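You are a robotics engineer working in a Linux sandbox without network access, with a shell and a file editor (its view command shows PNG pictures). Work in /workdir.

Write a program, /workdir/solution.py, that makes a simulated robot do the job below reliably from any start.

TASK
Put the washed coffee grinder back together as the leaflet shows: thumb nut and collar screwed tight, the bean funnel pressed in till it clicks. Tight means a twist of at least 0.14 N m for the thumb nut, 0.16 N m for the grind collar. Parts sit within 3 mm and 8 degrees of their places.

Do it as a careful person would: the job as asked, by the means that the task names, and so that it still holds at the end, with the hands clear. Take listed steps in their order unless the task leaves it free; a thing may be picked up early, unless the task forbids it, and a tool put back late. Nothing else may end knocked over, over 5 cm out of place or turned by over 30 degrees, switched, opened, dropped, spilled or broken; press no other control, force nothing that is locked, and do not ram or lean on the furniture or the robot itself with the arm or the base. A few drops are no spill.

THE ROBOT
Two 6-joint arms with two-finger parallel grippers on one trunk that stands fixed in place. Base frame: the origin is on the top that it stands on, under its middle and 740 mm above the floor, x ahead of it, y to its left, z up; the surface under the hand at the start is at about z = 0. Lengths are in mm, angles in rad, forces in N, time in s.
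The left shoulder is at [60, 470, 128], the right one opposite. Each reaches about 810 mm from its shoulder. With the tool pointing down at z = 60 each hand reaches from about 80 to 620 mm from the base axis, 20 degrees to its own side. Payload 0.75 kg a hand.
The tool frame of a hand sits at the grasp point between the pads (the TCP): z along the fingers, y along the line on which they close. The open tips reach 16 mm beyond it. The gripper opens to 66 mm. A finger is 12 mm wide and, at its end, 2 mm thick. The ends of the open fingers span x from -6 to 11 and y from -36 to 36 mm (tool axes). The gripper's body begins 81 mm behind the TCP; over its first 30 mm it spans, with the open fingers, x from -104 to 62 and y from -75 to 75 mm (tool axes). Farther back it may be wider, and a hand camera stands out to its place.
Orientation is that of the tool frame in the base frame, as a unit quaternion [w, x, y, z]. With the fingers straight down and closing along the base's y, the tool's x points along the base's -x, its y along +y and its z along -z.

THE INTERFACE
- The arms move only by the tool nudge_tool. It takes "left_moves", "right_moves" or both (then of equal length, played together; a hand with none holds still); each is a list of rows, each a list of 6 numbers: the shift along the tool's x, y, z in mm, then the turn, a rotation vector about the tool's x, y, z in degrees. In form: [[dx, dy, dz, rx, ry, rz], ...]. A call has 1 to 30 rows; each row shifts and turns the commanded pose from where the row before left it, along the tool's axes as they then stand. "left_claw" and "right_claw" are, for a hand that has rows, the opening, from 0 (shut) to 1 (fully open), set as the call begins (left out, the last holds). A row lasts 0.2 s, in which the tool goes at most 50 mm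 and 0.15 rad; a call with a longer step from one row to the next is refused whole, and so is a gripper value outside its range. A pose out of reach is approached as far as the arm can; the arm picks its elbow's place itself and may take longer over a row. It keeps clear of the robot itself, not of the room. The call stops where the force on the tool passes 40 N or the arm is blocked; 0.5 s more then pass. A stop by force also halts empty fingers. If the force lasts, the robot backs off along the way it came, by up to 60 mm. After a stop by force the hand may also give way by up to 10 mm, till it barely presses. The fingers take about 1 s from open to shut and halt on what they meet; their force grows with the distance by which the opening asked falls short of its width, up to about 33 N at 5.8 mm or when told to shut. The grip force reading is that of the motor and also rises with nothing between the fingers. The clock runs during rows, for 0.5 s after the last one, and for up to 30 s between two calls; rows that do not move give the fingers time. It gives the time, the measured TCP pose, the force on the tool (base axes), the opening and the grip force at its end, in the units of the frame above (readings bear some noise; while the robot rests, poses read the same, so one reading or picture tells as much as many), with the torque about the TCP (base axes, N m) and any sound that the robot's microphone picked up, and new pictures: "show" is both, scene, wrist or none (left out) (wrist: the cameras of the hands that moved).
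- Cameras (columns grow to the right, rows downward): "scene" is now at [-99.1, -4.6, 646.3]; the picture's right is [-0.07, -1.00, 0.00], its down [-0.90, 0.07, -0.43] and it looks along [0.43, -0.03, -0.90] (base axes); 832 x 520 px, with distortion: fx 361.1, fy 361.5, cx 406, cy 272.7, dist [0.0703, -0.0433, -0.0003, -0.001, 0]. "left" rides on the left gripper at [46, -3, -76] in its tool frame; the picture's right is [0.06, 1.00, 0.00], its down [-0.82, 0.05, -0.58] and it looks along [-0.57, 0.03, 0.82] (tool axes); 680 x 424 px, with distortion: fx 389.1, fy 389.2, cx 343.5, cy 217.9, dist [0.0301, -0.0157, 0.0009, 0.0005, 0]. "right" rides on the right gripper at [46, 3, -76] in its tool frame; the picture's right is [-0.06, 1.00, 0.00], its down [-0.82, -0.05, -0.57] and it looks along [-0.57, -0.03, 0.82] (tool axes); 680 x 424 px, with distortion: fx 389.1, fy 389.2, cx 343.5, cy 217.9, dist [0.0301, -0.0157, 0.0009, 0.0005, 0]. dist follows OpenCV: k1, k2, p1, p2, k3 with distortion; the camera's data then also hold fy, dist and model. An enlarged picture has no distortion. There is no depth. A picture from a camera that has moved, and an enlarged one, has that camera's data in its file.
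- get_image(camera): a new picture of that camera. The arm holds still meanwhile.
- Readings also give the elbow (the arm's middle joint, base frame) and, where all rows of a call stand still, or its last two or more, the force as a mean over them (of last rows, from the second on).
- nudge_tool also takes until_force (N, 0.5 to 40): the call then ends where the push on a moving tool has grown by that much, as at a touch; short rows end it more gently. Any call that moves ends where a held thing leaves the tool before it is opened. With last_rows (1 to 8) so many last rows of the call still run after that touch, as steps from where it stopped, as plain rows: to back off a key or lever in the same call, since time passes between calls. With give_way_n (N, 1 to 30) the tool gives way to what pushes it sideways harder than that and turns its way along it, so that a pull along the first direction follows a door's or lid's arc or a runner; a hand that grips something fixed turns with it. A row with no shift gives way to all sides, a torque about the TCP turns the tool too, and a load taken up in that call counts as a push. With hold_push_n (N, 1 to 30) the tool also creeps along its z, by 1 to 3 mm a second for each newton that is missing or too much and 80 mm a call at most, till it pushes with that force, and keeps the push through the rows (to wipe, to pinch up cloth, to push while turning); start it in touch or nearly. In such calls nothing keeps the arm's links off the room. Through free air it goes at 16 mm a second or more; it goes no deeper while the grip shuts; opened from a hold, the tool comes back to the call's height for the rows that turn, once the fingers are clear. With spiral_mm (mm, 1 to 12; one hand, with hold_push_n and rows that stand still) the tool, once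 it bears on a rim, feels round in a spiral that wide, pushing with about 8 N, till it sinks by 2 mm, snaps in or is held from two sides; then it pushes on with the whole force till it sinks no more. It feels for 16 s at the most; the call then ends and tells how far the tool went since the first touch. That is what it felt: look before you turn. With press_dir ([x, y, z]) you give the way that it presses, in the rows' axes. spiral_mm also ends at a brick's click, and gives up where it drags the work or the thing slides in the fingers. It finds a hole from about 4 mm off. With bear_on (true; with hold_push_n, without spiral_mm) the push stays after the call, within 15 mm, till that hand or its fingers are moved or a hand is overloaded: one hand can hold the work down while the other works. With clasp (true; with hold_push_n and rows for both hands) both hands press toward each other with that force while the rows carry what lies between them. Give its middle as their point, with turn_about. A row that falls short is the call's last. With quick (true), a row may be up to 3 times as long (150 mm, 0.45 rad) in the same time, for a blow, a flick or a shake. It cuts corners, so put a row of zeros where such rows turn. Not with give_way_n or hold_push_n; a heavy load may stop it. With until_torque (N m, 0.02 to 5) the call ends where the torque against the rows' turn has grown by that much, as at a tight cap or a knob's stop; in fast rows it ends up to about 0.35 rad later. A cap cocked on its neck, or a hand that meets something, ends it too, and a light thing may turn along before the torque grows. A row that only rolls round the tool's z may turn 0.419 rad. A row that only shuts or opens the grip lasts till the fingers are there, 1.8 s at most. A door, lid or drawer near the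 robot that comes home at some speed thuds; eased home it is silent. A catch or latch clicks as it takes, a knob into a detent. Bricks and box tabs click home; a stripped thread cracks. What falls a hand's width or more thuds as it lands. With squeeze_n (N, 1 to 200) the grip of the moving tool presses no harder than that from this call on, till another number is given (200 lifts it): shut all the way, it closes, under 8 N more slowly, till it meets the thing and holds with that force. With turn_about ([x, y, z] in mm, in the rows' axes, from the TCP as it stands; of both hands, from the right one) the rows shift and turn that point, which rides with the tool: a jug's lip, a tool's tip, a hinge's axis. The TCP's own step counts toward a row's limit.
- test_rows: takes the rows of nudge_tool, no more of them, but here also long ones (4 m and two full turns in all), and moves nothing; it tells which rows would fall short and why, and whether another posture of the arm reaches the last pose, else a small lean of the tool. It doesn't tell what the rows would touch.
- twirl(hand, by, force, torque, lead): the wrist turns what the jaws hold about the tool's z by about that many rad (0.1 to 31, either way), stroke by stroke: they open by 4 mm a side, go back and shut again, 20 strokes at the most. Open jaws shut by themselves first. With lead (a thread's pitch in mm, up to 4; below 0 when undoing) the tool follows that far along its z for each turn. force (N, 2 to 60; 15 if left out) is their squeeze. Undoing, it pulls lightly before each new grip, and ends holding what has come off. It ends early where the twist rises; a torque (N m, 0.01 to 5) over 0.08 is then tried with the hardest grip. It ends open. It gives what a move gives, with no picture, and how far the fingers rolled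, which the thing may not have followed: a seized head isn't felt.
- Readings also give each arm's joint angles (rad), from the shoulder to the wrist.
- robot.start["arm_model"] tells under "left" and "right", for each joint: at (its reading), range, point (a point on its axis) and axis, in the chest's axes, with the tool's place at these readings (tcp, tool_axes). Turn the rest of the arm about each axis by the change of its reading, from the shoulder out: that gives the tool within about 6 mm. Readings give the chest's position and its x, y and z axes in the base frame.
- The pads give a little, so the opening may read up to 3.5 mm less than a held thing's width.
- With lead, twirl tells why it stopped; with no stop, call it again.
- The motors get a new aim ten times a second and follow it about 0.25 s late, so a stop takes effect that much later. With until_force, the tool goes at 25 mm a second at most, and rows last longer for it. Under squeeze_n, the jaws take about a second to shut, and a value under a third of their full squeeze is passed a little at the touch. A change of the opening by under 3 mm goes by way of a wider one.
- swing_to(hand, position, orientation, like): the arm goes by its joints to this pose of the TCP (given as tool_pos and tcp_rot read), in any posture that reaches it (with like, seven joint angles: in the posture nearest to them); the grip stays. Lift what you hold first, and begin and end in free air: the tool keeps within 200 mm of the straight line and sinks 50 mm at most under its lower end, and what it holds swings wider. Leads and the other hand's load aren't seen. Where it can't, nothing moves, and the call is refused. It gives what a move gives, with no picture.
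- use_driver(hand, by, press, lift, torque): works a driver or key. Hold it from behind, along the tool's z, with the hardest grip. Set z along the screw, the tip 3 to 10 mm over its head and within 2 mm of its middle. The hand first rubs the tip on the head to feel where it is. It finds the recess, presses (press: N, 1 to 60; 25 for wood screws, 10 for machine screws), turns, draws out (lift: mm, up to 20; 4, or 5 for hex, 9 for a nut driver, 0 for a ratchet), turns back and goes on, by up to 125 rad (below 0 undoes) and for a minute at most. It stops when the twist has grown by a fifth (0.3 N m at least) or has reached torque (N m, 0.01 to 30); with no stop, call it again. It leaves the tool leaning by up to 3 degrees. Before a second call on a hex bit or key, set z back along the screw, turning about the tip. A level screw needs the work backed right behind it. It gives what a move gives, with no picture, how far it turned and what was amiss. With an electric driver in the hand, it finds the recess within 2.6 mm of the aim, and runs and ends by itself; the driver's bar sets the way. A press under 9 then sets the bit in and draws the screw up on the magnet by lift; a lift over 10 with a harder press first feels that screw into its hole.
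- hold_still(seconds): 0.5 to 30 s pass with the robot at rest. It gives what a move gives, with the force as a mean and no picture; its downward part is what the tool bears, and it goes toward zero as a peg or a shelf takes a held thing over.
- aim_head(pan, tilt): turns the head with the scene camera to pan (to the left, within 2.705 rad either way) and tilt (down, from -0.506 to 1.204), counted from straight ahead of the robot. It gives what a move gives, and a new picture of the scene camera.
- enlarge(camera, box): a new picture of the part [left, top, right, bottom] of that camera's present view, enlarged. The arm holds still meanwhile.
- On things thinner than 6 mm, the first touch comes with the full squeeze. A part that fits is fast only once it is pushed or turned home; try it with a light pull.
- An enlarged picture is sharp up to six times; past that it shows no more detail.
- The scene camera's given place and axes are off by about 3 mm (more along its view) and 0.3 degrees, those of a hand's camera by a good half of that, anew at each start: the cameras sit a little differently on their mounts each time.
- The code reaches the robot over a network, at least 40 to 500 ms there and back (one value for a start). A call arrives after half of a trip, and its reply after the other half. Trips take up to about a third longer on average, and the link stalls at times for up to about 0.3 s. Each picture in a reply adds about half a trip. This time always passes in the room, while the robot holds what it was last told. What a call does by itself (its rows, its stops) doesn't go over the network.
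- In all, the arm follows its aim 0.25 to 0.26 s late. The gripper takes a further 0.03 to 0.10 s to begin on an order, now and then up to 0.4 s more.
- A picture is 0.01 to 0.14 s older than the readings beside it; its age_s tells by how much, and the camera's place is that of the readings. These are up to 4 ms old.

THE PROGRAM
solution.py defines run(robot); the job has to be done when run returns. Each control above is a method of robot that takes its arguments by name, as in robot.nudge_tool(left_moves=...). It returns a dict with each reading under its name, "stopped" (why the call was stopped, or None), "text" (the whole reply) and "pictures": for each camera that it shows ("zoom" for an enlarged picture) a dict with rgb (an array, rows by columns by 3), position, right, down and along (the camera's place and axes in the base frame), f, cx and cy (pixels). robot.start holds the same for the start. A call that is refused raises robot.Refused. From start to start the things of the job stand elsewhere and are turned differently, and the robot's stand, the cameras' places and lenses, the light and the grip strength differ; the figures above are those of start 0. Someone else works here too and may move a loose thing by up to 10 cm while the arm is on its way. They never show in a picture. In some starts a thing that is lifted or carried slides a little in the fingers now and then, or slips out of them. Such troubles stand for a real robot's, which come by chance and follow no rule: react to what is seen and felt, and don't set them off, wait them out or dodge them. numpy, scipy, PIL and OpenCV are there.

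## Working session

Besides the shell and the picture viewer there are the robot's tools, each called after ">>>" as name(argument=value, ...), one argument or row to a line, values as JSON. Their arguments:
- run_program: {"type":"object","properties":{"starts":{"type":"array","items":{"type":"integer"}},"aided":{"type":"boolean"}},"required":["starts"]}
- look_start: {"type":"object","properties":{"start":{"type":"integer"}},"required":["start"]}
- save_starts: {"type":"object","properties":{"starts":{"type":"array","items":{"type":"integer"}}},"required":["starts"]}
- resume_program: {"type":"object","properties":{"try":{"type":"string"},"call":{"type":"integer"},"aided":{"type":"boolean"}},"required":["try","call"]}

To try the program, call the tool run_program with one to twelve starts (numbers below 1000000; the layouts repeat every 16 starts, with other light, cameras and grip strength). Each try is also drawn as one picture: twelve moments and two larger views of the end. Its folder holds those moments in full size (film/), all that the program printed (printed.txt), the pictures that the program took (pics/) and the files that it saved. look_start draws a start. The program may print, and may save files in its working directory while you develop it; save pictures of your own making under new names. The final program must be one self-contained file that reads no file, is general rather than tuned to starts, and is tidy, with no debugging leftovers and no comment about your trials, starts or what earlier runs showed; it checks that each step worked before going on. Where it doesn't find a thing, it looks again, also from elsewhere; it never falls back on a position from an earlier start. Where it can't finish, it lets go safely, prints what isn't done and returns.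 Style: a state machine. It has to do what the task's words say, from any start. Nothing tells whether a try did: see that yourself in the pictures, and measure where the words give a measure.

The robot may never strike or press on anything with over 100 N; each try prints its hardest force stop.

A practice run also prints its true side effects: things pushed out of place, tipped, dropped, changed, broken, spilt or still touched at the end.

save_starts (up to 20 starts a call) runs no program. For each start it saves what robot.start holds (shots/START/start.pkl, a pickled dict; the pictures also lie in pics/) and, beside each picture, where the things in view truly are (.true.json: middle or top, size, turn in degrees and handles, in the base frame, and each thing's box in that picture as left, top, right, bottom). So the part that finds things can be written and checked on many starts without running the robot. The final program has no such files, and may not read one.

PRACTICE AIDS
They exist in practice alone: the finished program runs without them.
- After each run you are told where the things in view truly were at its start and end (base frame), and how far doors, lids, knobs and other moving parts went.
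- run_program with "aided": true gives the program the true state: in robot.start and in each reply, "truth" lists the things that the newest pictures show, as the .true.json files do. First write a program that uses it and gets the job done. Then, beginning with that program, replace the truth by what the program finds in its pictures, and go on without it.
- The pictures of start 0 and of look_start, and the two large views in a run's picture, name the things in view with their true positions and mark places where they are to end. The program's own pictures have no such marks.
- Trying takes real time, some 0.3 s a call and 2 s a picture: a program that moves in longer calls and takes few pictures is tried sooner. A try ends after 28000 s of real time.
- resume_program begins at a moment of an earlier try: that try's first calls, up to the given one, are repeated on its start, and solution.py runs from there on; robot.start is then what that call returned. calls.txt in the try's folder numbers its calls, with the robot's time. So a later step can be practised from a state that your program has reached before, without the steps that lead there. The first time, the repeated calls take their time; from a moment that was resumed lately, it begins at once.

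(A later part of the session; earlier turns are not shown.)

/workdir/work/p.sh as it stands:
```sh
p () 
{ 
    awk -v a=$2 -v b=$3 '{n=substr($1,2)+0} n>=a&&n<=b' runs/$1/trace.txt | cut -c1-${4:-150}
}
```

>>> run_program(
  starts=[72,73,74,75,76,77,78,79,80,81,82,83],
  aided=true,
)

```text
start 72: the program ran to its end; ended at 1220 s after 626 calls; force stops 0; side effects: none; picture: runs/022_start72/film.png
truly, at the start (base frame, mm): dosing cup middle [613.0, -140.0, 31.0], turned 179.0 degrees; grounds chute middle [417.0, 69.0, 22.0], turned 146.0 degrees; sweeper wheel middle [460.0, 210.0, 5.0], turned -127.0 degrees; cone burr middle [189.0, 60.0, 11.0], turned 103.0 degrees; ring burr middle [234.0, 220.0, 12.0], turned 60.0 degrees; silicone seal middle [373.0, 353.0, 5.0], turned 51.0 degrees; finger guard middle [207.0, -270.0, 28.0], turned -78.0 degrees; funnel lid middle [470.0, -462.0, 16.0], turned -147.0 degrees; thumb nut middle [179.0, -27.0, 7.0], turned -162.0 degrees; grind collar middle [307.0, 74.0, 27.0], turned 160.0 degrees; bean funnel middle [441.0, -273.0, 40.0], turned 100.0 degrees; grinder body middle [375.0, -60.0, 99.0], turned -90.0 degrees; leaflet middle [625.0, 140.0, 133.0], turned -90.0 degrees
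truly, at the end (base frame, mm): dosing cup middle [312.0, -60.0, 47.0], turned 160.0 degrees; grounds chute middle [332.0, -59.0, 121.0], turned -90.0 degrees; ring burr middle [410.0, -60.0, 180.0], turned 90.0 degrees; silicone seal middle [411.0, -59.0, 200.0], turned -27.0 degrees; finger guard middle [411.0, -60.0, 252.0], turned 146.0 degrees; funnel lid middle [409.0, -60.0, 293.0], turned 153.0 degrees; thumb nut middle [410.0, -60.0, 193.0], turned -179.0 degrees; grind collar middle [410.0, -60.0, 188.0], turned 148.0 degrees; bean funnel middle [410.0, -60.0, 245.0], turned 131.0 degrees
The dosing cup is in place.
The grounds chute is in place.
The sweeper wheel is in place.
The cone burr is in place.
The thumb nut withstands 0.38 N m.
The thumb nut is in place.
The ring burr is in place.
The grind collar withstands 0.47 N m.
The grind collar is in place.
The silicone seal is in place.
The bean funnel is in place.
The finger guard is in place.
The funnel lid is in place.
The grinder is put together.
time 1219.4 calls 626

start 73: the program ran to its end; ended at 920 s after 507 calls; force stops 0; side effects: none; picture: runs/022_start73/film.png
truly, at the start (base frame, mm): dosing cup middle [195.0, -129.0, 31.0], turned -169.0 degrees; grounds chute middle [181.0, 281.0, 22.0], turned 157.0 degrees; sweeper wheel middle [346.0, 352.0, 5.0], turned 40.0 degrees; cone burr middle [195.0, 390.0, 11.0], turned 105.0 degrees; ring burr middle [260.0, 436.0, 12.0], turned -147.0 degrees; silicone seal middle [272.0, 235.0, 5.0], turned -31.0 degrees; finger guard middle [326.0, -193.0, 28.0], turned -169.0 degrees; funnel lid middle [467.0, -346.0, 16.0], turned -175.0 degrees; thumb nut middle [369.0, 240.0, 7.0], turned 154.0 degrees;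 grind collar middle [434.0, 360.0, 27.0], turned 44.0 degrees; bean funnel middle [489.0, -75.0, 40.0], turned -13.0 degrees; grinder body middle [325.0, 90.0, 99.0], turned -90.0 degrees; leaflet middle [599.0, 390.0, 133.0], turned -90.0 degrees
truly, at the end (base frame, mm): dosing cup middle [262.0, 90.0, 47.0], turned -109.0 degrees; grounds chute middle [282.0, 89.0, 121.0], turned -90.0 degrees; ring burr middle [360.0, 89.0, 180.0], turned 90.0 degrees; silicone seal middle [361.0, 90.0, 200.0], turned -62.0 degrees; finger guard middle [361.0, 90.0, 252.0], turned -139.0 degrees; funnel lid middle [360.0, 90.0, 293.0], turned -115.0 degrees; thumb nut middle [360.0, 90.0, 193.0], turned 124.0 degrees; grind collar middle [360.0, 90.0, 188.0], turned 0.0 degrees; bean funnel middle [360.0, 90.0, 245.0], turned 79.0 degrees; leaflet middle [599.0, 390.0, 133.0], turned -90.0 degrees
The dosing cup is in place.
The grounds chute is in place.
The sweeper wheel is in place.
The cone burr is in place.
The thumb nut withstands 0.33 N m.
The thumb nut is in place.
The ring burr is in place.
The grind collar withstands 0.35 N m.
The grind collar is in place.
The silicone seal is in place.
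The bean funnel is in place.
The finger guard is in place.
The funnel lid is in place.
The grinder is put together.
time 920.1 calls 507

start 74: the program ran to its end; ended at 1630 s after 744 calls; force stops 0; side effects: none; picture: runs/022_start74/film.png
truly, at the start (base frame, mm): dosing cup middle [268.0, -103.0, 31.0], turned 152.0 degrees; grounds chute middle [423.0, 232.0, 22.0], turned -26.0 degrees; sweeper wheel middle [437.0, 387.0, 5.0], turned 98.0 degrees; cone burr middle [60.0, 201.0, 11.0], turned -91.0 degrees; ring burr middle [345.0, 221.0, 12.0], turned 77.0 degrees; silicone seal middle [346.0, 365.0, 5.0], turned -52.0 degrees; finger guard middle [140.0, -208.0, 28.0], turned -23.0 degrees; funnel lid middle [379.0, -254.0, 16.0], turned -11.0 degrees; thumb nut middle [230.0, 320.0, 7.0], turned 69.0 degrees; grind collar middle [226.0, 226.0, 27.0], turned -144.0 degrees; bean funnel middle [562.0, -165.0, 40.0], turned 161.0 degrees; grinder body middle [325.0, 40.0, 99.0], turned -90.0 degrees; leaflet middle [584.0, 377.0, 133.0], turned -89.0 degrees
truly, at the end (base frame, mm): dosing cup middle [263.0, 39.0, 47.0], turned -136.0 degrees; grounds chute middle [282.0, 41.0, 121.0], turned -90.0 degrees; ring burr middle [360.0, 40.0, 176.0], turned -98.0 degrees; silicone seal middle [361.0, 40.0, 200.0], turned -70.0 degrees; finger guard middle [361.0, 39.0, 252.0], turned 7.0 degrees; funnel lid middle [359.0, 39.0, 293.0], turned 64.0 degrees; thumb nut middle [360.0, 40.0, 194.0], turned 101.0 degrees; grind collar middle [360.0, 40.0, 188.0], turned 130.0 degrees; bean funnel middle [360.0, 40.0, 245.0], turned 179.0 degrees; leaflet middle [584.0, 377.0, 133.0], turned -89.0 degrees
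The dosing cup is in place.
The grounds chute is in place.
The sweeper wheel is in place.
The cone burr is in place.
The thumb nut withstands 0.22 N m.
The thumb nut is in place.
Trouble: a part slipped out of the fingers
Trouble: the ring burr does not sit right
Trouble: the ring burr does not sit right
Trouble: the fingers did not close on the ring burr
Trouble: the ring burr does not sit right
The ring burr is in place.
The grind collar withstands 0.36 N m.
The grind collar is in place.
The silicone seal is in place.
The bean funnel is in place.
The finger guard is in place.
Trouble: the arm was stopped
The funnel lid is in place.
The grinder is put together.
time 1630.0 calls 744

start 75: the program ran to its end; ended at 1197 s after 539 calls; force stops 0; side effects: none; picture: runs/022_start75/film.png
truly, at the start (base frame, mm): dosing cup middle [182.0, -301.0, 31.0], turned -69.0 degrees; grounds chute middle [347.0, 143.0, 22.0], turned -102.0 degrees; sweeper wheel middle [393.0, 76.0, 5.0], turned 109.0 degrees; cone burr middle [140.0, 340.0, 11.0], turned -36.0 degrees; ring burr middle [371.0, 350.0, 12.0], turned 76.0 degrees; silicone seal middle [288.0, 210.0, 5.0], turned 5.0 degrees; finger guard middle [220.0, -398.0, 28.0], turned 42.0 degrees; funnel lid middle [399.0, -406.0, 16.0], turned 117.0 degrees; thumb nut middle [20.0, 141.0, 7.0], turned 2.0 degrees; grind collar middle [189.0, 193.0, 27.0], turned 99.0 degrees; bean funnel middle [465.0, -225.0, 40.0], turned -85.0 degrees; grinder body middle [275.0, -60.0, 99.0], turned -90.0 degrees; leaflet middle [549.0, 240.0, 133.0], turned -90.0 degrees; syrup pump middle [395.0, 870.0, 94.0], turned -90.0 degrees
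truly, at the end (base frame, mm): dosing cup middle [213.0, -60.0, 47.0], turned -114.0 degrees; grounds chute middle [232.0, -59.0, 121.0], turned -90.0 degrees; ring burr middle [310.0, -59.0, 180.0], turned -90.0 degrees; silicone seal middle [310.0, -59.0, 200.0], turned 130.0 degrees; finger guard middle [310.0, -59.0, 252.0], turned 177.0 degrees; funnel lid middle [310.0, -60.0, 293.0], turned 132.0 degrees; thumb nut middle [310.0, -60.0, 193.0], turned -53.0 degrees; grind collar middle [310.0, -60.0, 188.0], turned 85.0 degrees; bean funnel middle [310.0, -60.0, 245.0], turned -88.0 degrees; syrup pump middle [395.0, 870.0, 94.0], turned -90.0 degrees; leaflet middle [549.0, 240.0, 133.0], turned -90.0 degrees
The dosing cup is in place.
The grounds chute is in place.
The sweeper wheel is in place.
Trouble: the arm was stopped
The cone burr is in place.
The thumb nut withstands 0.41 N m.
The thumb nut is in place.
The ring burr is in place.
The grind collar withstands 0.32 N m.
The grind collar is in place.
The silicone seal is in place.
The bean funnel is in place.
The finger guard is in place.
The funnel lid is in place.
The grinder is put together.
time 1197.0 calls 539

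start 76: the program ran to its end; ended at 1127 s after 602 calls; force stops 0; side effects: none; picture: runs/022_start76/film.png
truly, at the start (base frame, mm): dosing cup middle [107.0, -126.0, 31.0], turned -102.0 degrees; grounds chute middle [360.0, 102.0, 22.0], turned -14.0 degrees; sweeper wheel middle [142.0, 58.0, 5.0], turned 159.0 degrees; cone burr middle [348.0, 335.0, 11.0], turned -151.0 degrees; ring burr middle [434.0, 131.0, 12.0], turned -144.0 degrees; silicone seal middle [153.0, 303.0, 5.0], turned 48.0 degrees; finger guard middle [267.0, -363.0, 28.0], turned 51.0 degrees; funnel lid middle [461.0, -258.0, 16.0], turned 133.0 degrees; thumb nut middle [282.0, 184.0, 7.0], turned 72.0 degrees; grind collar middle [424.0, 304.0, 27.0], turned 82.0 degrees; bean funnel middle [236.0, -213.0, 40.0], turned 108.0 degrees; grinder body middle [325.0, -60.0, 99.0], turned -90.0 degrees; leaflet middle [599.0, 240.0, 133.0], turned -90.0 degrees
truly, at the end (base frame, mm): dosing cup middle [262.0, -61.0, 47.0], turned -23.0 degrees; grounds chute middle [282.0, -59.0, 121.0], turned -90.0 degrees; ring burr middle [361.0, -60.0, 180.0], turned 90.0 degrees; silicone seal middle [360.0, -59.0, 200.0], turned 14.0 degrees; finger guard middle [360.0, -58.0, 252.0], turned -39.0 degrees; funnel lid middle [360.0, -60.0, 293.0], turned 162.0 degrees; thumb nut middle [360.0, -60.0, 193.0], turned -172.0 degrees; grind collar middle [360.0, -60.0, 188.0], turned 7.0 degrees; bean funnel middle [360.0, -60.0, 245.0], turned 108.0 degrees
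The dosing cup is in place.
The grounds chute is in place.
The sweeper wheel is in place.
The cone burr is in place.
The thumb nut withstands 0.31 N m.
The thumb nut is in place.
The ring burr is in place.
The grind collar withstands 0.38 N m.
The grind collar is in place.
The silicone seal is in place.
The bean funnel is in place.
The finger guard is in place.
The funnel lid is in place.
The grinder is put together.
time 1127.2 calls 602

start 77: the program ran to its end; ended at 1258 s after 612 calls; force stops 0; side effects: none; picture: runs/022_start77/film.png
truly, at the start (base frame, mm): dosing cup middle [277.0, -315.0, 31.0], turned -137.0 degrees; grounds chute middle [577.0, -21.0, 22.0], turned 171.0 degrees; sweeper wheel middle [138.0, -47.0, 5.0], turned 153.0 degrees; cone burr middle [491.0, 80.0, 11.0], turned 92.0 degrees; ring burr middle [377.0, 69.0, 12.0], turned 137.0 degrees; silicone seal middle [305.0, 167.0, 5.0], turned -24.0 degrees; finger guard middle [320.0, -219.0, 28.0], turned -4.0 degrees; funnel lid middle [448.0, -526.0, 16.0], turned -152.0 degrees; thumb nut middle [503.0, 276.0, 7.0], turned -140.0 degrees; grind collar middle [262.0, 305.0, 27.0], turned 150.0 degrees; bean funnel middle [474.0, -293.0, 40.0], turned -20.0 degrees; grinder body middle [375.0, -60.0, 99.0], turned -90.0 degrees
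truly, at the end (base frame, mm): dosing cup middle [313.0, -59.0, 47.0], turned -167.0 degrees; grounds chute middle [332.0, -59.0, 121.0], turned -90.0 degrees; ring burr middle [411.0, -59.0, 180.0], turned -90.0 degrees; silicone seal middle [410.0, -59.0, 200.0], turned -45.0 degrees; finger guard middle [411.0, -60.0, 252.0], turned -125.0 degrees; funnel lid middle [411.0, -59.0, 293.0], turned 133.0 degrees; thumb nut middle [410.0, -60.0, 195.0], turned -38.0 degrees; grind collar middle [410.0, -60.0, 188.0], turned 90.0 degrees; bean funnel middle [410.0, -60.0, 245.0], turned 20.0 degrees
The dosing cup is in place.
The grounds chute is in place.
Trouble: the sweeper wheel is not where it was seen
The sweeper wheel is in place.
The cone burr is in place.
The thumb nut withstands 0.29 N m.
The thumb nut is in place.
The ring burr is in place.
The grind collar withstands 0.37 N m.
The grind collar is in place.
The silicone seal is in place.
The bean funnel is in place.
The finger guard is in place.
The funnel lid is in place.
The grinder is put together.
time 1257.6 calls 612

start 78: the program ran to its end; ended at 1470 s after 633 calls; force stops 0; side effects: none; picture: runs/022_start78/film.png
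truly, at the start (base frame, mm): dosing cup middle [170.0, -68.0, 31.0], turned 50.0 degrees; grounds chute middle [401.0, 447.0, 22.0], turned 90.0 degrees; sweeper wheel middle [442.0, 168.0, 5.0], turned -159.0 degrees; cone burr middle [207.0, 270.0, 11.0], turned -57.0 degrees; ring burr middle [291.0, 252.0, 12.0], turned 34.0 degrees; silicone seal middle [176.0, 346.0, 5.0], turned -139.0 degrees; finger guard middle [255.0, -227.0, 28.0], turned 151.0 degrees; funnel lid middle [483.0, -315.0, 16.0], turned 36.0 degrees; thumb nut middle [285.0, 184.0, 7.0], turned -116.0 degrees; grind collar middle [443.0, 260.0, 27.0], turned -169.0 degrees; bean funnel middle [535.0, -135.0, 40.0], turned 124.0 degrees; grinder body middle [375.0, 40.0, 99.0], turned -90.0 degrees
truly, at the end (base frame, mm): dosing cup middle [313.0, 41.0, 47.0], turned -43.0 degrees; grounds chute middle [332.0, 40.0, 121.0], turned -90.0 degrees; ring burr middle [410.0, 40.0, 180.0], turned -90.0 degrees; silicone seal middle [410.0, 39.0, 200.0], turned 138.0 degrees; finger guard middle [411.0, 40.0, 252.0], turned -149.0 degrees; funnel lid middle [411.0, 40.0, 293.0], turned 125.0 degrees; thumb nut middle [410.0, 40.0, 193.0], turned 141.0 degrees; grind collar middle [410.0, 40.0, 188.0], turned 145.0 degrees; bean funnel middle [410.0, 40.0, 245.0], turned -117.0 degrees
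Trouble: a part slipped out of the fingers
The dosing cup is in place.
The grounds chute is in place.
The sweeper wheel is in place.
The cone burr is in place.
The thumb nut withstands 0.31 N m.
The thumb nut is in place.
The ring burr is in place.
The grind collar withstands 0.38 N m.
The grind collar is in place.
Trouble: a part slipped out of the fingers
The silicone seal is in place.
The bean funnel is in place.
The finger guard is in place.
The funnel lid is in place.
The grinder is put together.
time 1470.2 calls 633

start 79: the program ran to its end; ended at 938 s after 513 calls; force stops 0; side effects: none; picture: runs/022_start79/film.png
truly, at the start (base frame, mm): dosing cup middle [153.0, -165.0, 31.0], turned -44.0 degrees; grounds chute middle [94.0, 197.0, 22.0], turned -108.0 degrees; sweeper wheel middle [278.0, 327.0, 5.0], turned 105.0 degrees; cone burr middle [258.0, 250.0, 11.0], turned 39.0 degrees; ring burr middle [313.0, 122.0, 12.0], turned -108.0 degrees; silicone seal middle [214.0, 118.0, 5.0], turned -73.0 degrees; finger guard middle [250.0, -319.0, 28.0], turned 170.0 degrees; funnel lid middle [431.0, -395.0, 16.0], turned 49.0 degrees; thumb nut middle [87.0, -62.0, 7.0], turned 105.0 degrees; grind collar middle [464.0, -57.0, 27.0], turned -84.0 degrees; bean funnel middle [440.0, -203.0, 40.0], turned 152.0 degrees; grinder body middle [275.0, -10.0, 99.0], turned -90.0 degrees; leaflet middle [522.0, 357.0, 133.0], turned -88.0 degrees
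truly, at the end (base frame, mm): dosing cup middle [212.0, -10.0, 47.0], turned -104.0 degrees; grounds chute middle [232.0, -11.0, 121.0], turned -90.0 degrees; sweeper wheel middle [310.0, -10.0, 160.0], turned 93.0 degrees; cone burr middle [310.0, -10.0, 175.0], turned -6.0 degrees; ring burr middle [310.0, -10.0, 180.0], turned -91.0 degrees; silicone seal middle [310.0, -11.0, 200.0], turned -74.0 degrees; finger guard middle [309.0, -10.0, 252.0], turned -39.0 degrees; funnel lid middle [310.0, -10.0, 293.0], turned -131.0 degrees; thumb nut middle [310.0, -10.0, 193.0], turned 3.0 degrees; grind collar middle [310.0, -10.0, 188.0], turned 161.0 degrees; bean funnel middle [310.0, -10.0, 245.0], turned 168.0 degrees; leaflet middle [522.0, 357.0, 133.0], turned -88.0 degrees
The dosing cup is in place.
The grounds chute is in place.
The sweeper wheel is in place.
The cone burr is in place.
The thumb nut withstands 0.30 N m.
The thumb nut is in place.
The ring burr is in place.
The grind collar withstands 0.35 N m.
The grind collar is in place.
The silicone seal is in place.
The bean funnel is in place.
The finger guard is in place.
The funnel lid is in place.
The grinder is put together.
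time 937.8 calls 513

start 80: the program ran to its end; ended at 1000 s after 506 calls; force stops 0; side effects: none; picture: runs/022_start80/film.png
truly, at the start (base frame, mm): dosing cup middle [71.0, 110.0, 31.0], turned 31.0 degrees; grounds chute middle [210.0, 274.0, 22.0], turned 54.0 degrees; sweeper wheel middle [120.0, -42.0, 5.0], turned -66.0 degrees; cone burr middle [430.0, 129.0, 11.0], turned -90.0 degrees; ring burr middle [529.0, -30.0, 12.0], turned -173.0 degrees; silicone seal middle [293.0, 287.0, 5.0], turned 9.0 degrees; finger guard middle [167.0, -240.0, 28.0], turned 32.0 degrees; funnel lid middle [367.0, -463.0, 16.0], turned -5.0 degrees; thumb nut middle [106.0, 323.0, 7.0], turned 71.0 degrees; grind collar middle [424.0, 274.0, 27.0], turned 142.0 degrees; bean funnel middle [398.0, -214.0, 40.0], turned 129.0 degrees; grinder body middle [325.0, -10.0, 99.0], turned -90.0 degrees; leaflet middle [588.0, 276.0, 133.0], turned -92.0 degrees
truly, at the end (base frame, mm): dosing cup middle [263.0, -10.0, 47.0], turned 107.0 degrees; grounds chute middle [282.0, -11.0, 121.0], turned -90.0 degrees; ring burr middle [359.0, -10.0, 180.0], turned 89.0 degrees; silicone seal middle [360.0, -9.0, 200.0], turned -46.0 degrees; finger guard middle [360.0, -11.0, 252.0], turned 152.0 degrees; funnel lid middle [360.0, -11.0, 293.0], turned 176.0 degrees; thumb nut middle [360.0, -10.0, 193.0], turned -42.0 degrees; grind collar middle [360.0, -10.0, 188.0], turned 81.0 degrees; bean funnel middle [360.0, -10.0, 245.0], turned 131.0 degrees
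The dosing cup is in place.
The grounds chute is in place.
The sweeper wheel is in place.
The cone burr is in place.
The thumb nut withstands 0.27 N m.
The thumb nut is in place.
The ring burr is in place.
The grind collar withstands 0.39 N m.
The grind collar is in place.
The silicone seal is in place.
The bean funnel is in place.
The finger guard is in place.
The funnel lid is in place.
The grinder is put together.
time 999.7 calls 506

start 81: the program ran to its end; ended at 1241 s after 602 calls; force stops 0; side effects: none; picture: runs/022_start81/film.png
truly, at the start (base frame, mm): dosing cup middle [197.0, -231.0, 31.0], turned -138.0 degrees; grounds chute middle [526.0, 22.0, 22.0], turned -54.0 degrees; sweeper wheel middle [252.0, 242.0, 5.0], turned 5.0 degrees; cone burr middle [197.0, -142.0, 11.0], turned 29.0 degrees; ring burr middle [242.0, 426.0, 12.0], turned 109.0 degrees; silicone seal middle [256.0, 344.0, 5.0], turned -96.0 degrees; finger guard middle [508.0, -133.0, 28.0], turned 86.0 degrees; funnel lid middle [490.0, -345.0, 16.0], turned 101.0 degrees; thumb nut middle [338.0, 321.0, 7.0], turned 106.0 degrees; grind collar middle [412.0, 170.0, 27.0], turned -9.0 degrees; bean funnel middle [343.0, -158.0, 40.0], turned 115.0 degrees; grinder body middle [325.0, 40.0, 99.0], turned -90.0 degrees; leaflet middle [588.0, 320.0, 133.0], turned -89.0 degrees
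truly, at the end (base frame, mm): dosing cup middle [262.0, 40.0, 47.0], turned 160.0 degrees; grounds chute middle [282.0, 39.0, 121.0], turned -90.0 degrees; ring burr middle [360.0, 40.0, 180.0], turned 90.0 degrees; silicone seal middle [361.0, 39.0, 200.0], turned -124.0 degrees; finger guard middle [361.0, 40.0, 252.0], turned 145.0 degrees; funnel lid middle [360.0, 39.0, 293.0], turned -95.0 degrees; thumb nut middle [360.0, 40.0, 193.0], turned 67.0 degrees; grind collar middle [360.0, 40.0, 188.0], turned -10.0 degrees; bean funnel middle [360.0, 40.0, 245.0], turned 145.0 degrees; leaflet middle [588.0, 320.0, 133.0], turned -89.0 degrees
The dosing cup is in place.
The grounds chute is in place.
The sweeper wheel is in place.
The cone burr is in place.
The thumb nut withstands 0.28 N m.
The thumb nut is in place.
The ring burr is in place.
The grind collar withstands 0.36 N m.
The grind collar is in place.
The silicone seal is in place.
The bean funnel is in place.
The finger guard is in place.
The funnel lid is in place.
The grinder is put together.
time 1240.8 calls 602

start 82: the program ran to its end; ended at 1190 s after 538 calls; force stops 0; side effects: none; picture: runs/022_start82/film.png
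truly, at the start (base frame, mm): dosing cup middle [124.0, -65.0, 31.0], turned -116.0 degrees; grounds chute middle [207.0, 467.0, 22.0], turned -85.0 degrees; sweeper wheel middle [51.0, 272.0, 5.0], turned 123.0 degrees; cone burr middle [425.0, 254.0, 11.0], turned -65.0 degrees; ring burr middle [316.0, 248.0, 12.0], turned -150.0 degrees; silicone seal middle [411.0, 386.0, 5.0], turned 34.0 degrees; finger guard middle [241.0, -254.0, 28.0], turned 114.0 degrees; funnel lid middle [470.0, -316.0, 16.0], turned 82.0 degrees; thumb nut middle [148.0, 205.0, 7.0], turned -111.0 degrees; grind collar middle [151.0, 79.0, 27.0], turned 165.0 degrees; bean funnel middle [378.0, -82.0, 40.0], turned 160.0 degrees; grinder body middle [325.0, 90.0, 99.0], turned -90.0 degrees; leaflet middle [573.0, 402.0, 133.0], turned -86.0 degrees
truly, at the end (base frame, mm): dosing cup middle [261.0, 88.0, 47.0], turned -41.0 degrees; grounds chute middle [282.0, 90.0, 121.0], turned -90.0 degrees; silicone seal middle [361.0, 89.0, 200.0], turned -14.0 degrees; finger guard middle [359.0, 90.0, 252.0], turned 175.0 degrees; funnel lid middle [361.0, 90.0, 293.0], turned -173.0 degrees; thumb nut middle [360.0, 90.0, 193.0], turned -130.0 degrees; grind collar middle [360.0, 90.0, 188.0], turned 123.0 degrees; bean funnel middle [360.0, 90.0, 245.0], turned -169.0 degrees; leaflet middle [573.0, 402.0, 133.0], turned -86.0 degrees
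The dosing cup is in place.
The grounds chute is in place.
The sweeper wheel is in place.
The cone burr is in place.
The thumb nut withstands 0.33 N m.
The thumb nut is in place.
The ring burr is in place.
The grind collar withstands 0.44 N m.
The grind collar is in place.
The silicone seal is in place.
The bean funnel is in place.
The finger guard is in place.
Trouble: the arm was stopped
The funnel lid is in place.
The grinder is put together.
time 1189.5 calls 538

start 83: the program ran to its end; ended at 1311 s after 556 calls; force stops 0; side effects: none; picture: runs/022_start83/film.png
truly, at the start (base frame, mm): dosing cup middle [339.0, -276.0, 31.0], turned 90.0 degrees; grounds chute middle [297.0, 204.0, 22.0], turned 171.0 degrees; sweeper wheel middle [64.0, 300.0, 5.0], turned -24.0 degrees; cone burr middle [115.0, 201.0, 11.0], turned -6.0 degrees; ring burr middle [403.0, 85.0, 12.0], turned -4.0 degrees; silicone seal middle [218.0, 411.0, 5.0], turned 65.0 degrees; finger guard middle [203.0, -315.0, 28.0], turned -168.0 degrees; funnel lid middle [196.0, -144.0, 16.0], turned -124.0 degrees; thumb nut middle [248.0, 330.0, 7.0], turned -108.0 degrees; grind collar middle [323.0, 301.0, 27.0], turned 125.0 degrees; bean funnel middle [424.0, -127.0, 40.0], turned -120.0 degrees; grinder body middle [225.0, 40.0, 99.0], turned -90.0 degrees; leaflet middle [499.0, 340.0, 133.0], turned -90.0 degrees
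truly, at the end (base frame, mm): dosing cup middle [162.0, 41.0, 47.0], turned 74.0 degrees; grounds chute middle [182.0, 39.0, 121.0], turned -90.0 degrees; ring burr middle [260.0, 41.0, 180.0], turned -90.0 degrees; silicone seal middle [261.0, 40.0, 200.0], turned 51.0 degrees; finger guard middle [260.0, 40.0, 252.0], turned -150.0 degrees; funnel lid middle [261.0, 39.0, 293.0], turned -124.0 degrees; thumb nut middle [260.0, 40.0, 193.0], turned -158.0 degrees; grind collar middle [260.0, 40.0, 188.0], turned 95.0 degrees; bean funnel middle [260.0, 40.0, 245.0], turned -77.0 degrees; leaflet middle [499.0, 340.0, 133.0], turned -90.0 degrees
The dosing cup is in place.
The grounds chute is in place.
The sweeper wheel is in place.
The cone burr is in place.
The thumb nut withstands 0.27 N m.
The thumb nut is in place.
The ring burr is in place.
The grind collar withstands 0.41 N m.
The grind collar is in place.
The silicone seal is in place.
The bean funnel is in place.
Trouble: the finger guard is not where it was seen
Trouble: the arm was stopped
Trouble: the fingers did not close on the finger guard
The finger guard is in place.
The funnel lid is in place.
The grinder is put together.
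time 1310.3 calls 556
```

```bash
cd /workdir && source work/p.sh; for s in 77 74; do a=$(grep -e "-- reach_thread" runs/022_start$s/trace.txt | head -1 | sed 's/^#\([0-9]*\).*/\1/');  b=$(grep -e "seated thumb nut" runs/022_start$s/trace.txt | sed -n 2p | sed 's/^#\([0-9]*\).*/\1/'); echo "== $s $a $b"; p 022_start$s $a $b 130 | grep -v "fit \|-- \|-2.8[0-9] True"; done
```

```text
== 77 245 331
#246 555s    gap 43.0 -> 43.2 0.1 z 241.5
#252 568s    seated thumb nut [-0.1 -0.1  6.6] tilt 0.2
#252 568s    TRUTH thumb nut [-0.1  0. ] [192.0, 206.0] yaw 137.0 tilt 0 | body [375.0, -60.0, 99.0] -90.0 0
#254 571s    bear 4.0 z 202.7 F [13.9, 17.0, 5.6] M [-0.2, 0.02, -0.02] gap 43.2
#255 572s    gap 0 -> 23.5 33.2 z 202.2
#256 576s    roll 2.65 True tilt 3.9 screwed 0.00 twist 0.02 gap 22.3
#257 577s    gap 37 -> 37.5 0.1 z 203.9
#260 583s    bear 4.0 z 205.2 F [7.8, 9.6, 4.7] M [-0.18, 0.13, 0.01] gap 37.5
#261 584s    gap 0 -> 22.3 32.8 z 202.2
#262 589s    roll 2.64 True tilt 3.2 screwed 0.88 twist 0.05 gap 22.3
#263 590s    gap 37 -> 37.3 0.0 z 202.1
#266 597s    bear 4.0 z 205.6 F [11.7, 13.7, 6.5] M [-0.2, 0.07, -0.03] gap 37.3
#267 598s    gap 0 -> 22.3 33.4 z 205.6
#268 603s    roll 2.65 True tilt 4.0 screwed 1.75 twist 0.04 gap 22.3
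#269 604s    gap 37 -> 37.5 0.1 z 206.1
#275 615s    bear 4.0 z 201.5 F [6.3, 6.9, 2.1] M [0.03, -0.14, -0.01] gap 37.5
#276 616s    gap 0 -> 22.3 33.4 z 202.2
#277 621s    roll 2.65 True tilt 2.4 screwed 2.62 twist 0.04 gap 22.3
#278 622s    gap 37 -> 37.3 0.1 z 202.5
#281 629s    bear 4.0 z 198.7 F [15.0, 18.2, 6.4] M [-0.23, 0.07, -0.03] gap 37.3
#282 630s    gap 0 -> 22.3 32.4 z 198.8
#283 636s    roll 2.64 True tilt 2.2 screwed 3.50 twist 0.09 gap 22.3
#284 638s    gap 37 -> 37.3 0.1 z 200.0
#290 649s    bear 4.0 z 201.6 F [10.9, 14.6, 5.7] M [-0.17, 0.06, -0.03] gap 37.3
#291 651s    gap 0 -> 22.3 32.4 z 201.7
#292 655s    roll 2.65 True tilt 3.0 screwed 4.37 twist 0.07 gap 22.3
#293 656s    gap 37 -> 37.3 0.0 z 201.6
#299 667s    bear 4.0 z 196.3 F [14.1, 17.5, 5.0] M [-0.21, 0.09, 0.01] gap 37.3
#300 669s    gap 0 -> 23.0 32.3 z 196.7
#301 670s    !! {'stopped': 'stopped in row 3 (right hand): the torque grew by the amount asked; the commanded pose is now the mea
#301 670s    roll -2.67 False tilt 2.7 screwed 5.25 twist -0.12 gap 22.5
#302 671s    roll -2.65 True tilt 2.7 screwed 5.28 twist 0.04 gap 22.3
#303 672s    roll -2.46 True tilt 2.7 screwed 5.28 twist 0.10 gap 22.3
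#304 674s    roll -2.42 True tilt 2.6 screwed 5.31 twist 0.09 gap 22.3
#305 675s    roll -2.38 True tilt 2.7 screwed 5.32 twist 0.08 gap 22.3
#306 676s    roll -2.19 True tilt 2.7 screwed 5.32 twist 0.25 gap 22.3
#307 678s    roll -2.14 True tilt 2.6 screwed 5.35 twist 0.17 gap 22.5
#308 679s    roll -2.11 True tilt 2.6 screwed 5.36 twist 0.16 gap 22.5
#309 680s    roll -2.07 True tilt 2.6 screwed 5.37 twist 0.14 gap 22.5
#310 682s    roll -2.03 True tilt 2.6 screwed 5.37 twist 0.10 gap 22.3
#311 683s    roll -1.98 True tilt 2.5 screwed 5.38 twist 0.10 gap 22.3
#312 684s    roll -1.95 True tilt 2.5 screwed 5.39 twist 0.07 gap 22.3
#313 686s    roll -1.75 True tilt 2.5 screwed 5.39 twist 0.19 gap 22.5
#314 687s    roll -1.71 True tilt 2.4 screwed 5.42 twist 0.15 gap 22.5
#315 688s    roll -1.67 True tilt 2.4 screwed 5.43 twist 0.15 gap 22.5
#316 689s    roll -1.62 True tilt 2.4 screwed 5.44 twist 0.16 gap 22.3
#317 691s    roll -1.58 True tilt 2.4 screwed 5.44 twist 0.12 gap 22.3
#318 692s    roll -1.55 True tilt 2.4 screwed 5.45 twist 0.09 gap 22.3
#319 693s    roll -1.50 True tilt 2.4 screwed 5.46 twist 0.19 gap 22.3
#320 695s    roll -1.47 True tilt 2.4 screwed 5.46 twist 0.16 gap 22.3
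#321 696s    roll -1.43 True tilt 2.4 screwed 5.47 twist 0.22 gap 22.5
#322 697s    roll -1.39 True tilt 2.3 screwed 5.47 twist 0.24 gap 22.5
#323 698s    roll -1.36 True tilt 2.3 screwed 5.48 twist 0.29 gap 22.5
#324 700s    roll -1.32 True tilt 2.3 screwed 5.48 twist 0.30 gap 22.5
#325 701s    roll -1.28 True tilt 2.2 screwed 5.49 twist 0.26 gap 22.5
#326 702s    roll -1.24 True tilt 2.1 screwed 5.50 twist 0.29 gap 22.3
#327 704s    roll -1.21 True tilt 2.1 screwed 5.50 twist 0.32 gap 22.3
#328 705s    gap 37 -> 37.5 0.0 z 197.9
#331 710s    seated thumb nut [ 0.1 -0.2  2.2] tilt 0.2
#331 710s    TRUTH thumb nut [-0.1  0. ] [188.0, 202.0] yaw -38.0 tilt 0 | body [375.0, -60.0, 99.0] -90.0 0
== 74 164 272
#165 374s    gap 43.0 -> 42.6 0.1 z 241.6
#171 388s    seated thumb nut [-0.1  0.2  6.4] tilt 0.2
#171 388s    TRUTH thumb nut [-0.1  0. ] [192.0, 206.0] yaw 85.0 tilt 0 | body [325.0, 40.0, 99.0] -90.0 0
#174 393s    bear 4.0 z 204.6 F [12.3, -17.8, 6.4] M [0.22, 0.1, 0.04] gap 42.6
#175 395s    gap 0 -> 22.2 32.6 z 204.8
#176 399s    roll -2.65 True tilt 0.7 screwed 0.00 twist 0.07 gap 22.2
#177 400s    gap 37 -> 37.2 0.0 z 204.5
#178 404s    roll 2.85 True tilt 0.8 screwed 0.87 twist 0.01 gap 37.2
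#183 412s    bear 4.0 z 209.4 F [3.7, -5.5, 1.5] M [0.04, -0.01, 0.02] gap 37.2
#184 413s    gap 0 -> 22.2 32.9 z 208.9
#185 418s    roll -2.65 True tilt 0.1 screwed 0.87 twist 0.08 gap 22.2
#186 419s    gap 37 -> 37.2 0.1 z 209.3
#187 424s    roll 2.85 True tilt 0.2 screwed 1.75 twist -0.03 gap 37.2
#188 425s    bear 4.0 z 207.0 F [8.7, -14.4, 5.6] M [0.19, 0.17, 0.01] gap 37.2
#189 426s    gap 0 -> 22.2 32.8 z 206.5
#190 430s    roll -2.65 True tilt 0.2 screwed 1.75 twist 0.05 gap 22.2
#191 432s    gap 37 -> 37.2 0.1 z 206.0
#192 436s    roll 2.85 True tilt 0.1 screwed 2.62 twist 0.02 gap 37.2
#195 441s    bear 4.0 z 206.9 F [9.5, -13.5, 6.4] M [0.19, 0.15, -0.02] gap 37.2
#196 442s    gap 0 -> 22.2 32.6 z 206.8
#197 446s    roll -2.64 True tilt 0.2 screwed 2.62 twist 0.07 gap 22.2
#198 448s    gap 37 -> 37.2 0.1 z 205.4
#199 452s    roll 2.85 True tilt 0.2 screwed 3.50 twist 0.00 gap 37.2
#201 454s    bear 4.0 z 201.1 F [12.3, -17.1, 6.7] M [0.23, 0.13, 0.0] gap 37.2
#202 456s    gap 0 -> 22.2 32.6 z 200.5
#203 461s    roll -2.64 True tilt 0.5 screwed 3.50 twist 0.09 gap 22.2
#204 462s    gap 37 -> 37.2 0.0 z 200.5
#205 466s    roll 2.85 True tilt 0.3 screwed 4.37 twist -0.08 gap 37.2
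#207 469s    bear 4.0 z 200.3 F [6.6, -9.0, 1.5] M [-0.01, -0.04, -0.03] gap 37.2
#208 471s    gap 0 -> 22.2 32.9 z 200.7
#209 475s    roll -2.64 True tilt 0.5 screwed 4.37 twist 0.04 gap 22.2
#210 476s    gap 37 -> 37.2 0.0 z 204.2
#211 480s    roll 2.85 True tilt 0.4 screwed 5.25 twist -0.05 gap 37.2
#215 486s    bear 4.0 z 197.5 F [10.9, -16.3, 6.1] M [0.23, 0.13, -0.03] gap 37.2
#216 488s    gap 0 -> 22.6 33.0 z 197.3
#217 489s    !! {'stopped': 'stopped in row 3 (left hand): the torque grew by the amount asked; the commanded pose is now the meas
#217 489s    roll 2.48 False tilt 0.7 screwed 5.25 twist -0.09 gap 22.4
#218 491s    roll 2.47 True tilt 0.7 screwed 5.31 twist 0.07 gap 22.2
#219 492s    roll 2.27 True tilt 0.8 screwed 5.31 twist 0.06 gap 22.2
#220 494s    roll 2.07 True tilt 0.9 screwed 5.34 twist 0.12 gap 22.4
#221 495s    roll 2.03 True tilt 0.9 screwed 5.37 twist 0.09 gap 22.4
#222 497s    roll 1.99 True tilt 0.9 screwed 5.38 twist 0.05 gap 22.4
#223 498s    roll 1.80 True tilt 1.0 screwed 5.38 twist 0.12 gap 22.4
#224 500s    roll 1.76 True tilt 1.0 screwed 5.41 twist 0.18 gap 22.4
#225 501s    roll 1.72 True tilt 1.1 screwed 5.42 twist 0.23 gap 22.4
#226 503s    roll 1.69 True tilt 1.1 screwed 5.43 twist 0.23 gap 22.4
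#227 504s    roll 1.65 True tilt 1.1 screwed 5.43 twist 0.28 gap 22.4
#228 506s    roll 1.60 True tilt 1.2 screwed 5.44 twist 0.25 gap 22.4
#229 507s    roll 1.55 True tilt 1.3 screwed 5.45 twist 0.14 gap 22.4
#230 509s    roll 1.51 True tilt 1.3 screwed 5.45 twist 0.14 gap 22.4
#231 510s    roll 1.47 True tilt 1.3 screwed 5.46 twist 0.05 gap 22.4
#232 512s    roll 1.27 True tilt 1.5 screwed 5.47 twist 0.12 gap 22.4
#233 513s    roll 1.23 True tilt 1.5 screwed 5.50 twist 0.10 gap 22.4
#234 515s    roll 1.19 True tilt 1.5 screwed 5.51 twist 0.10 gap 22.4
#235 516s    roll 1.15 True tilt 1.5 screwed 5.51 twist 0.07 gap 22.4
#236 518s    roll 0.95 True tilt 1.5 screwed 5.52 twist 0.10 gap 22.4
#237 520s    roll 0.92 True tilt 1.9 screwed 5.55 twist 0.11 gap 22.4
#238 521s    roll 0.87 True tilt 1.7 screwed 5.55 twist 0.13 gap 22.4
#239 522s    roll 0.83 True tilt 1.7 screwed 5.56 twist 0.13 gap 22.4
#240 524s    roll 0.80 True tilt 1.7 screwed 5.57 twist 0.09 gap 22.4
#241 526s    roll 0.75 True tilt 1.7 screwed 5.57 twist 0.06 gap 22.4
#242 527s    roll 0.56 True tilt 1.8 screwed 5.58 twist 0.11 gap 22.4
#243 528s    roll 0.52 True tilt 1.8 screwed 5.61 twist 0.11 gap 22.4
#244 530s    roll 0.48 True tilt 1.7 screwed 5.62 twist 0.12 gap 22.4
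#245 532s    roll 0.43 True tilt 1.8 screwed 5.63 twist 0.06 gap 22.4
#246 533s    roll 0.24 True tilt 1.8 screwed 5.63 twist 0.08 gap 22.4
#247 535s    roll 0.05 True tilt 1.7 screwed 5.66 twist 0.23 gap 22.4
#248 536s    roll -0.01 True tilt 1.7 screwed 5.69 twist 0.08 gap 22.4
#249 538s    roll -0.05 True tilt 2.0 screwed 5.70 twist 0.07 gap 22.4
#250 539s    roll -0.25 True tilt 1.8 screwed 5.71 twist 0.10 gap 22.2
#251 541s    roll -0.29 True tilt 1.7 screwed 5.74 twist 0.10 gap 22.2
#252 542s    roll -0.33 True tilt 1.6 screwed 5.75 twist 0.08 gap 22.2
#253 544s    roll -0.53 True tilt 1.7 screwed 5.75 twist 0.12 gap 22.2
#254 545s    roll -0.57 True tilt 1.6 screwed 5.79 twist 0.11 gap 22.2
#255 547s    roll -0.61 True tilt 1.6 screwed 5.79 twist 0.13 gap 22.2
#256 548s    roll -0.65 True tilt 1.5 screwed 5.80 twist 0.09 gap 22.2
#257 550s    roll -0.69 True tilt 1.6 screwed 5.80 twist 0.06 gap 22.4
#258 551s    roll -0.89 True tilt 1.4 screwed 5.81 twist 0.08 gap 22.2
#259 553s    roll -0.93 True tilt 1.5 screwed 5.84 twist 0.03 gap 22.2
#260 554s    roll -1.13 True tilt 1.4 screwed 5.85 twist 0.12 gap 22.4
#261 556s    roll -1.17 True tilt 1.3 screwed 5.88 twist 0.07 gap 22.4
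#262 557s    roll -1.36 True tilt 1.2 screwed 5.89 twist 0.12 gap 22.4
#263 559s    roll -1.40 True tilt 0.9 screwed 5.92 twist 0.13 gap 22.4
#264 560s    roll -1.44 True tilt 1.1 screwed 5.92 twist 0.13 gap 22.4
#265 562s    roll -1.48 True tilt 1.1 screwed 5.93 twist 0.20 gap 22.4
#266 563s    roll -1.51 True tilt 1.0 screwed 5.94 twist 0.22 gap 22.4
#267 565s    roll -1.55 True tilt 0.8 screwed 5.94 twist 0.21 gap 22.2
#268 566s    roll -1.59 True tilt 1.0 screwed 5.95 twist 0.22 gap 22.2
#269 568s    gap 37 -> 37.2 0.0 z 198.7
#272 573s    seated thumb nut [0.5 0.4 2.5] tilt 0.6
#272 573s    TRUTH thumb nut [-0.1  0. ] [187.0, 201.0] yaw 101.0 tilt 0 | body [325.0, 40.0, 99.0] -90.0 0
#272 573s ===== ring burr left at [341.2 223.7  -0. ] tilt 0 lean 16 skew [0. 0. 0.] rest None
```

```bash
cd /workdir && wc -l src/*.py && cat build.sh
```

```text
    94 src/a_geom.py
   186 src/b_shapes.py
   242 src/c_fit.py
   222 src/d_models.py
    68 src/e_belief.py
   142 src/f_arm.py
   279 src/g_rig.py
   274 src/h_plan.py
   161 src/i_find.py
   603 src/j_job.py
  2271 total
#!/bin/bash
cd /workdir; cat src/[a-z]_*.py > solution.py
for f in "$@"; do cat work/$f.py >> solution.py; done
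python -m py_compile solution.py
```

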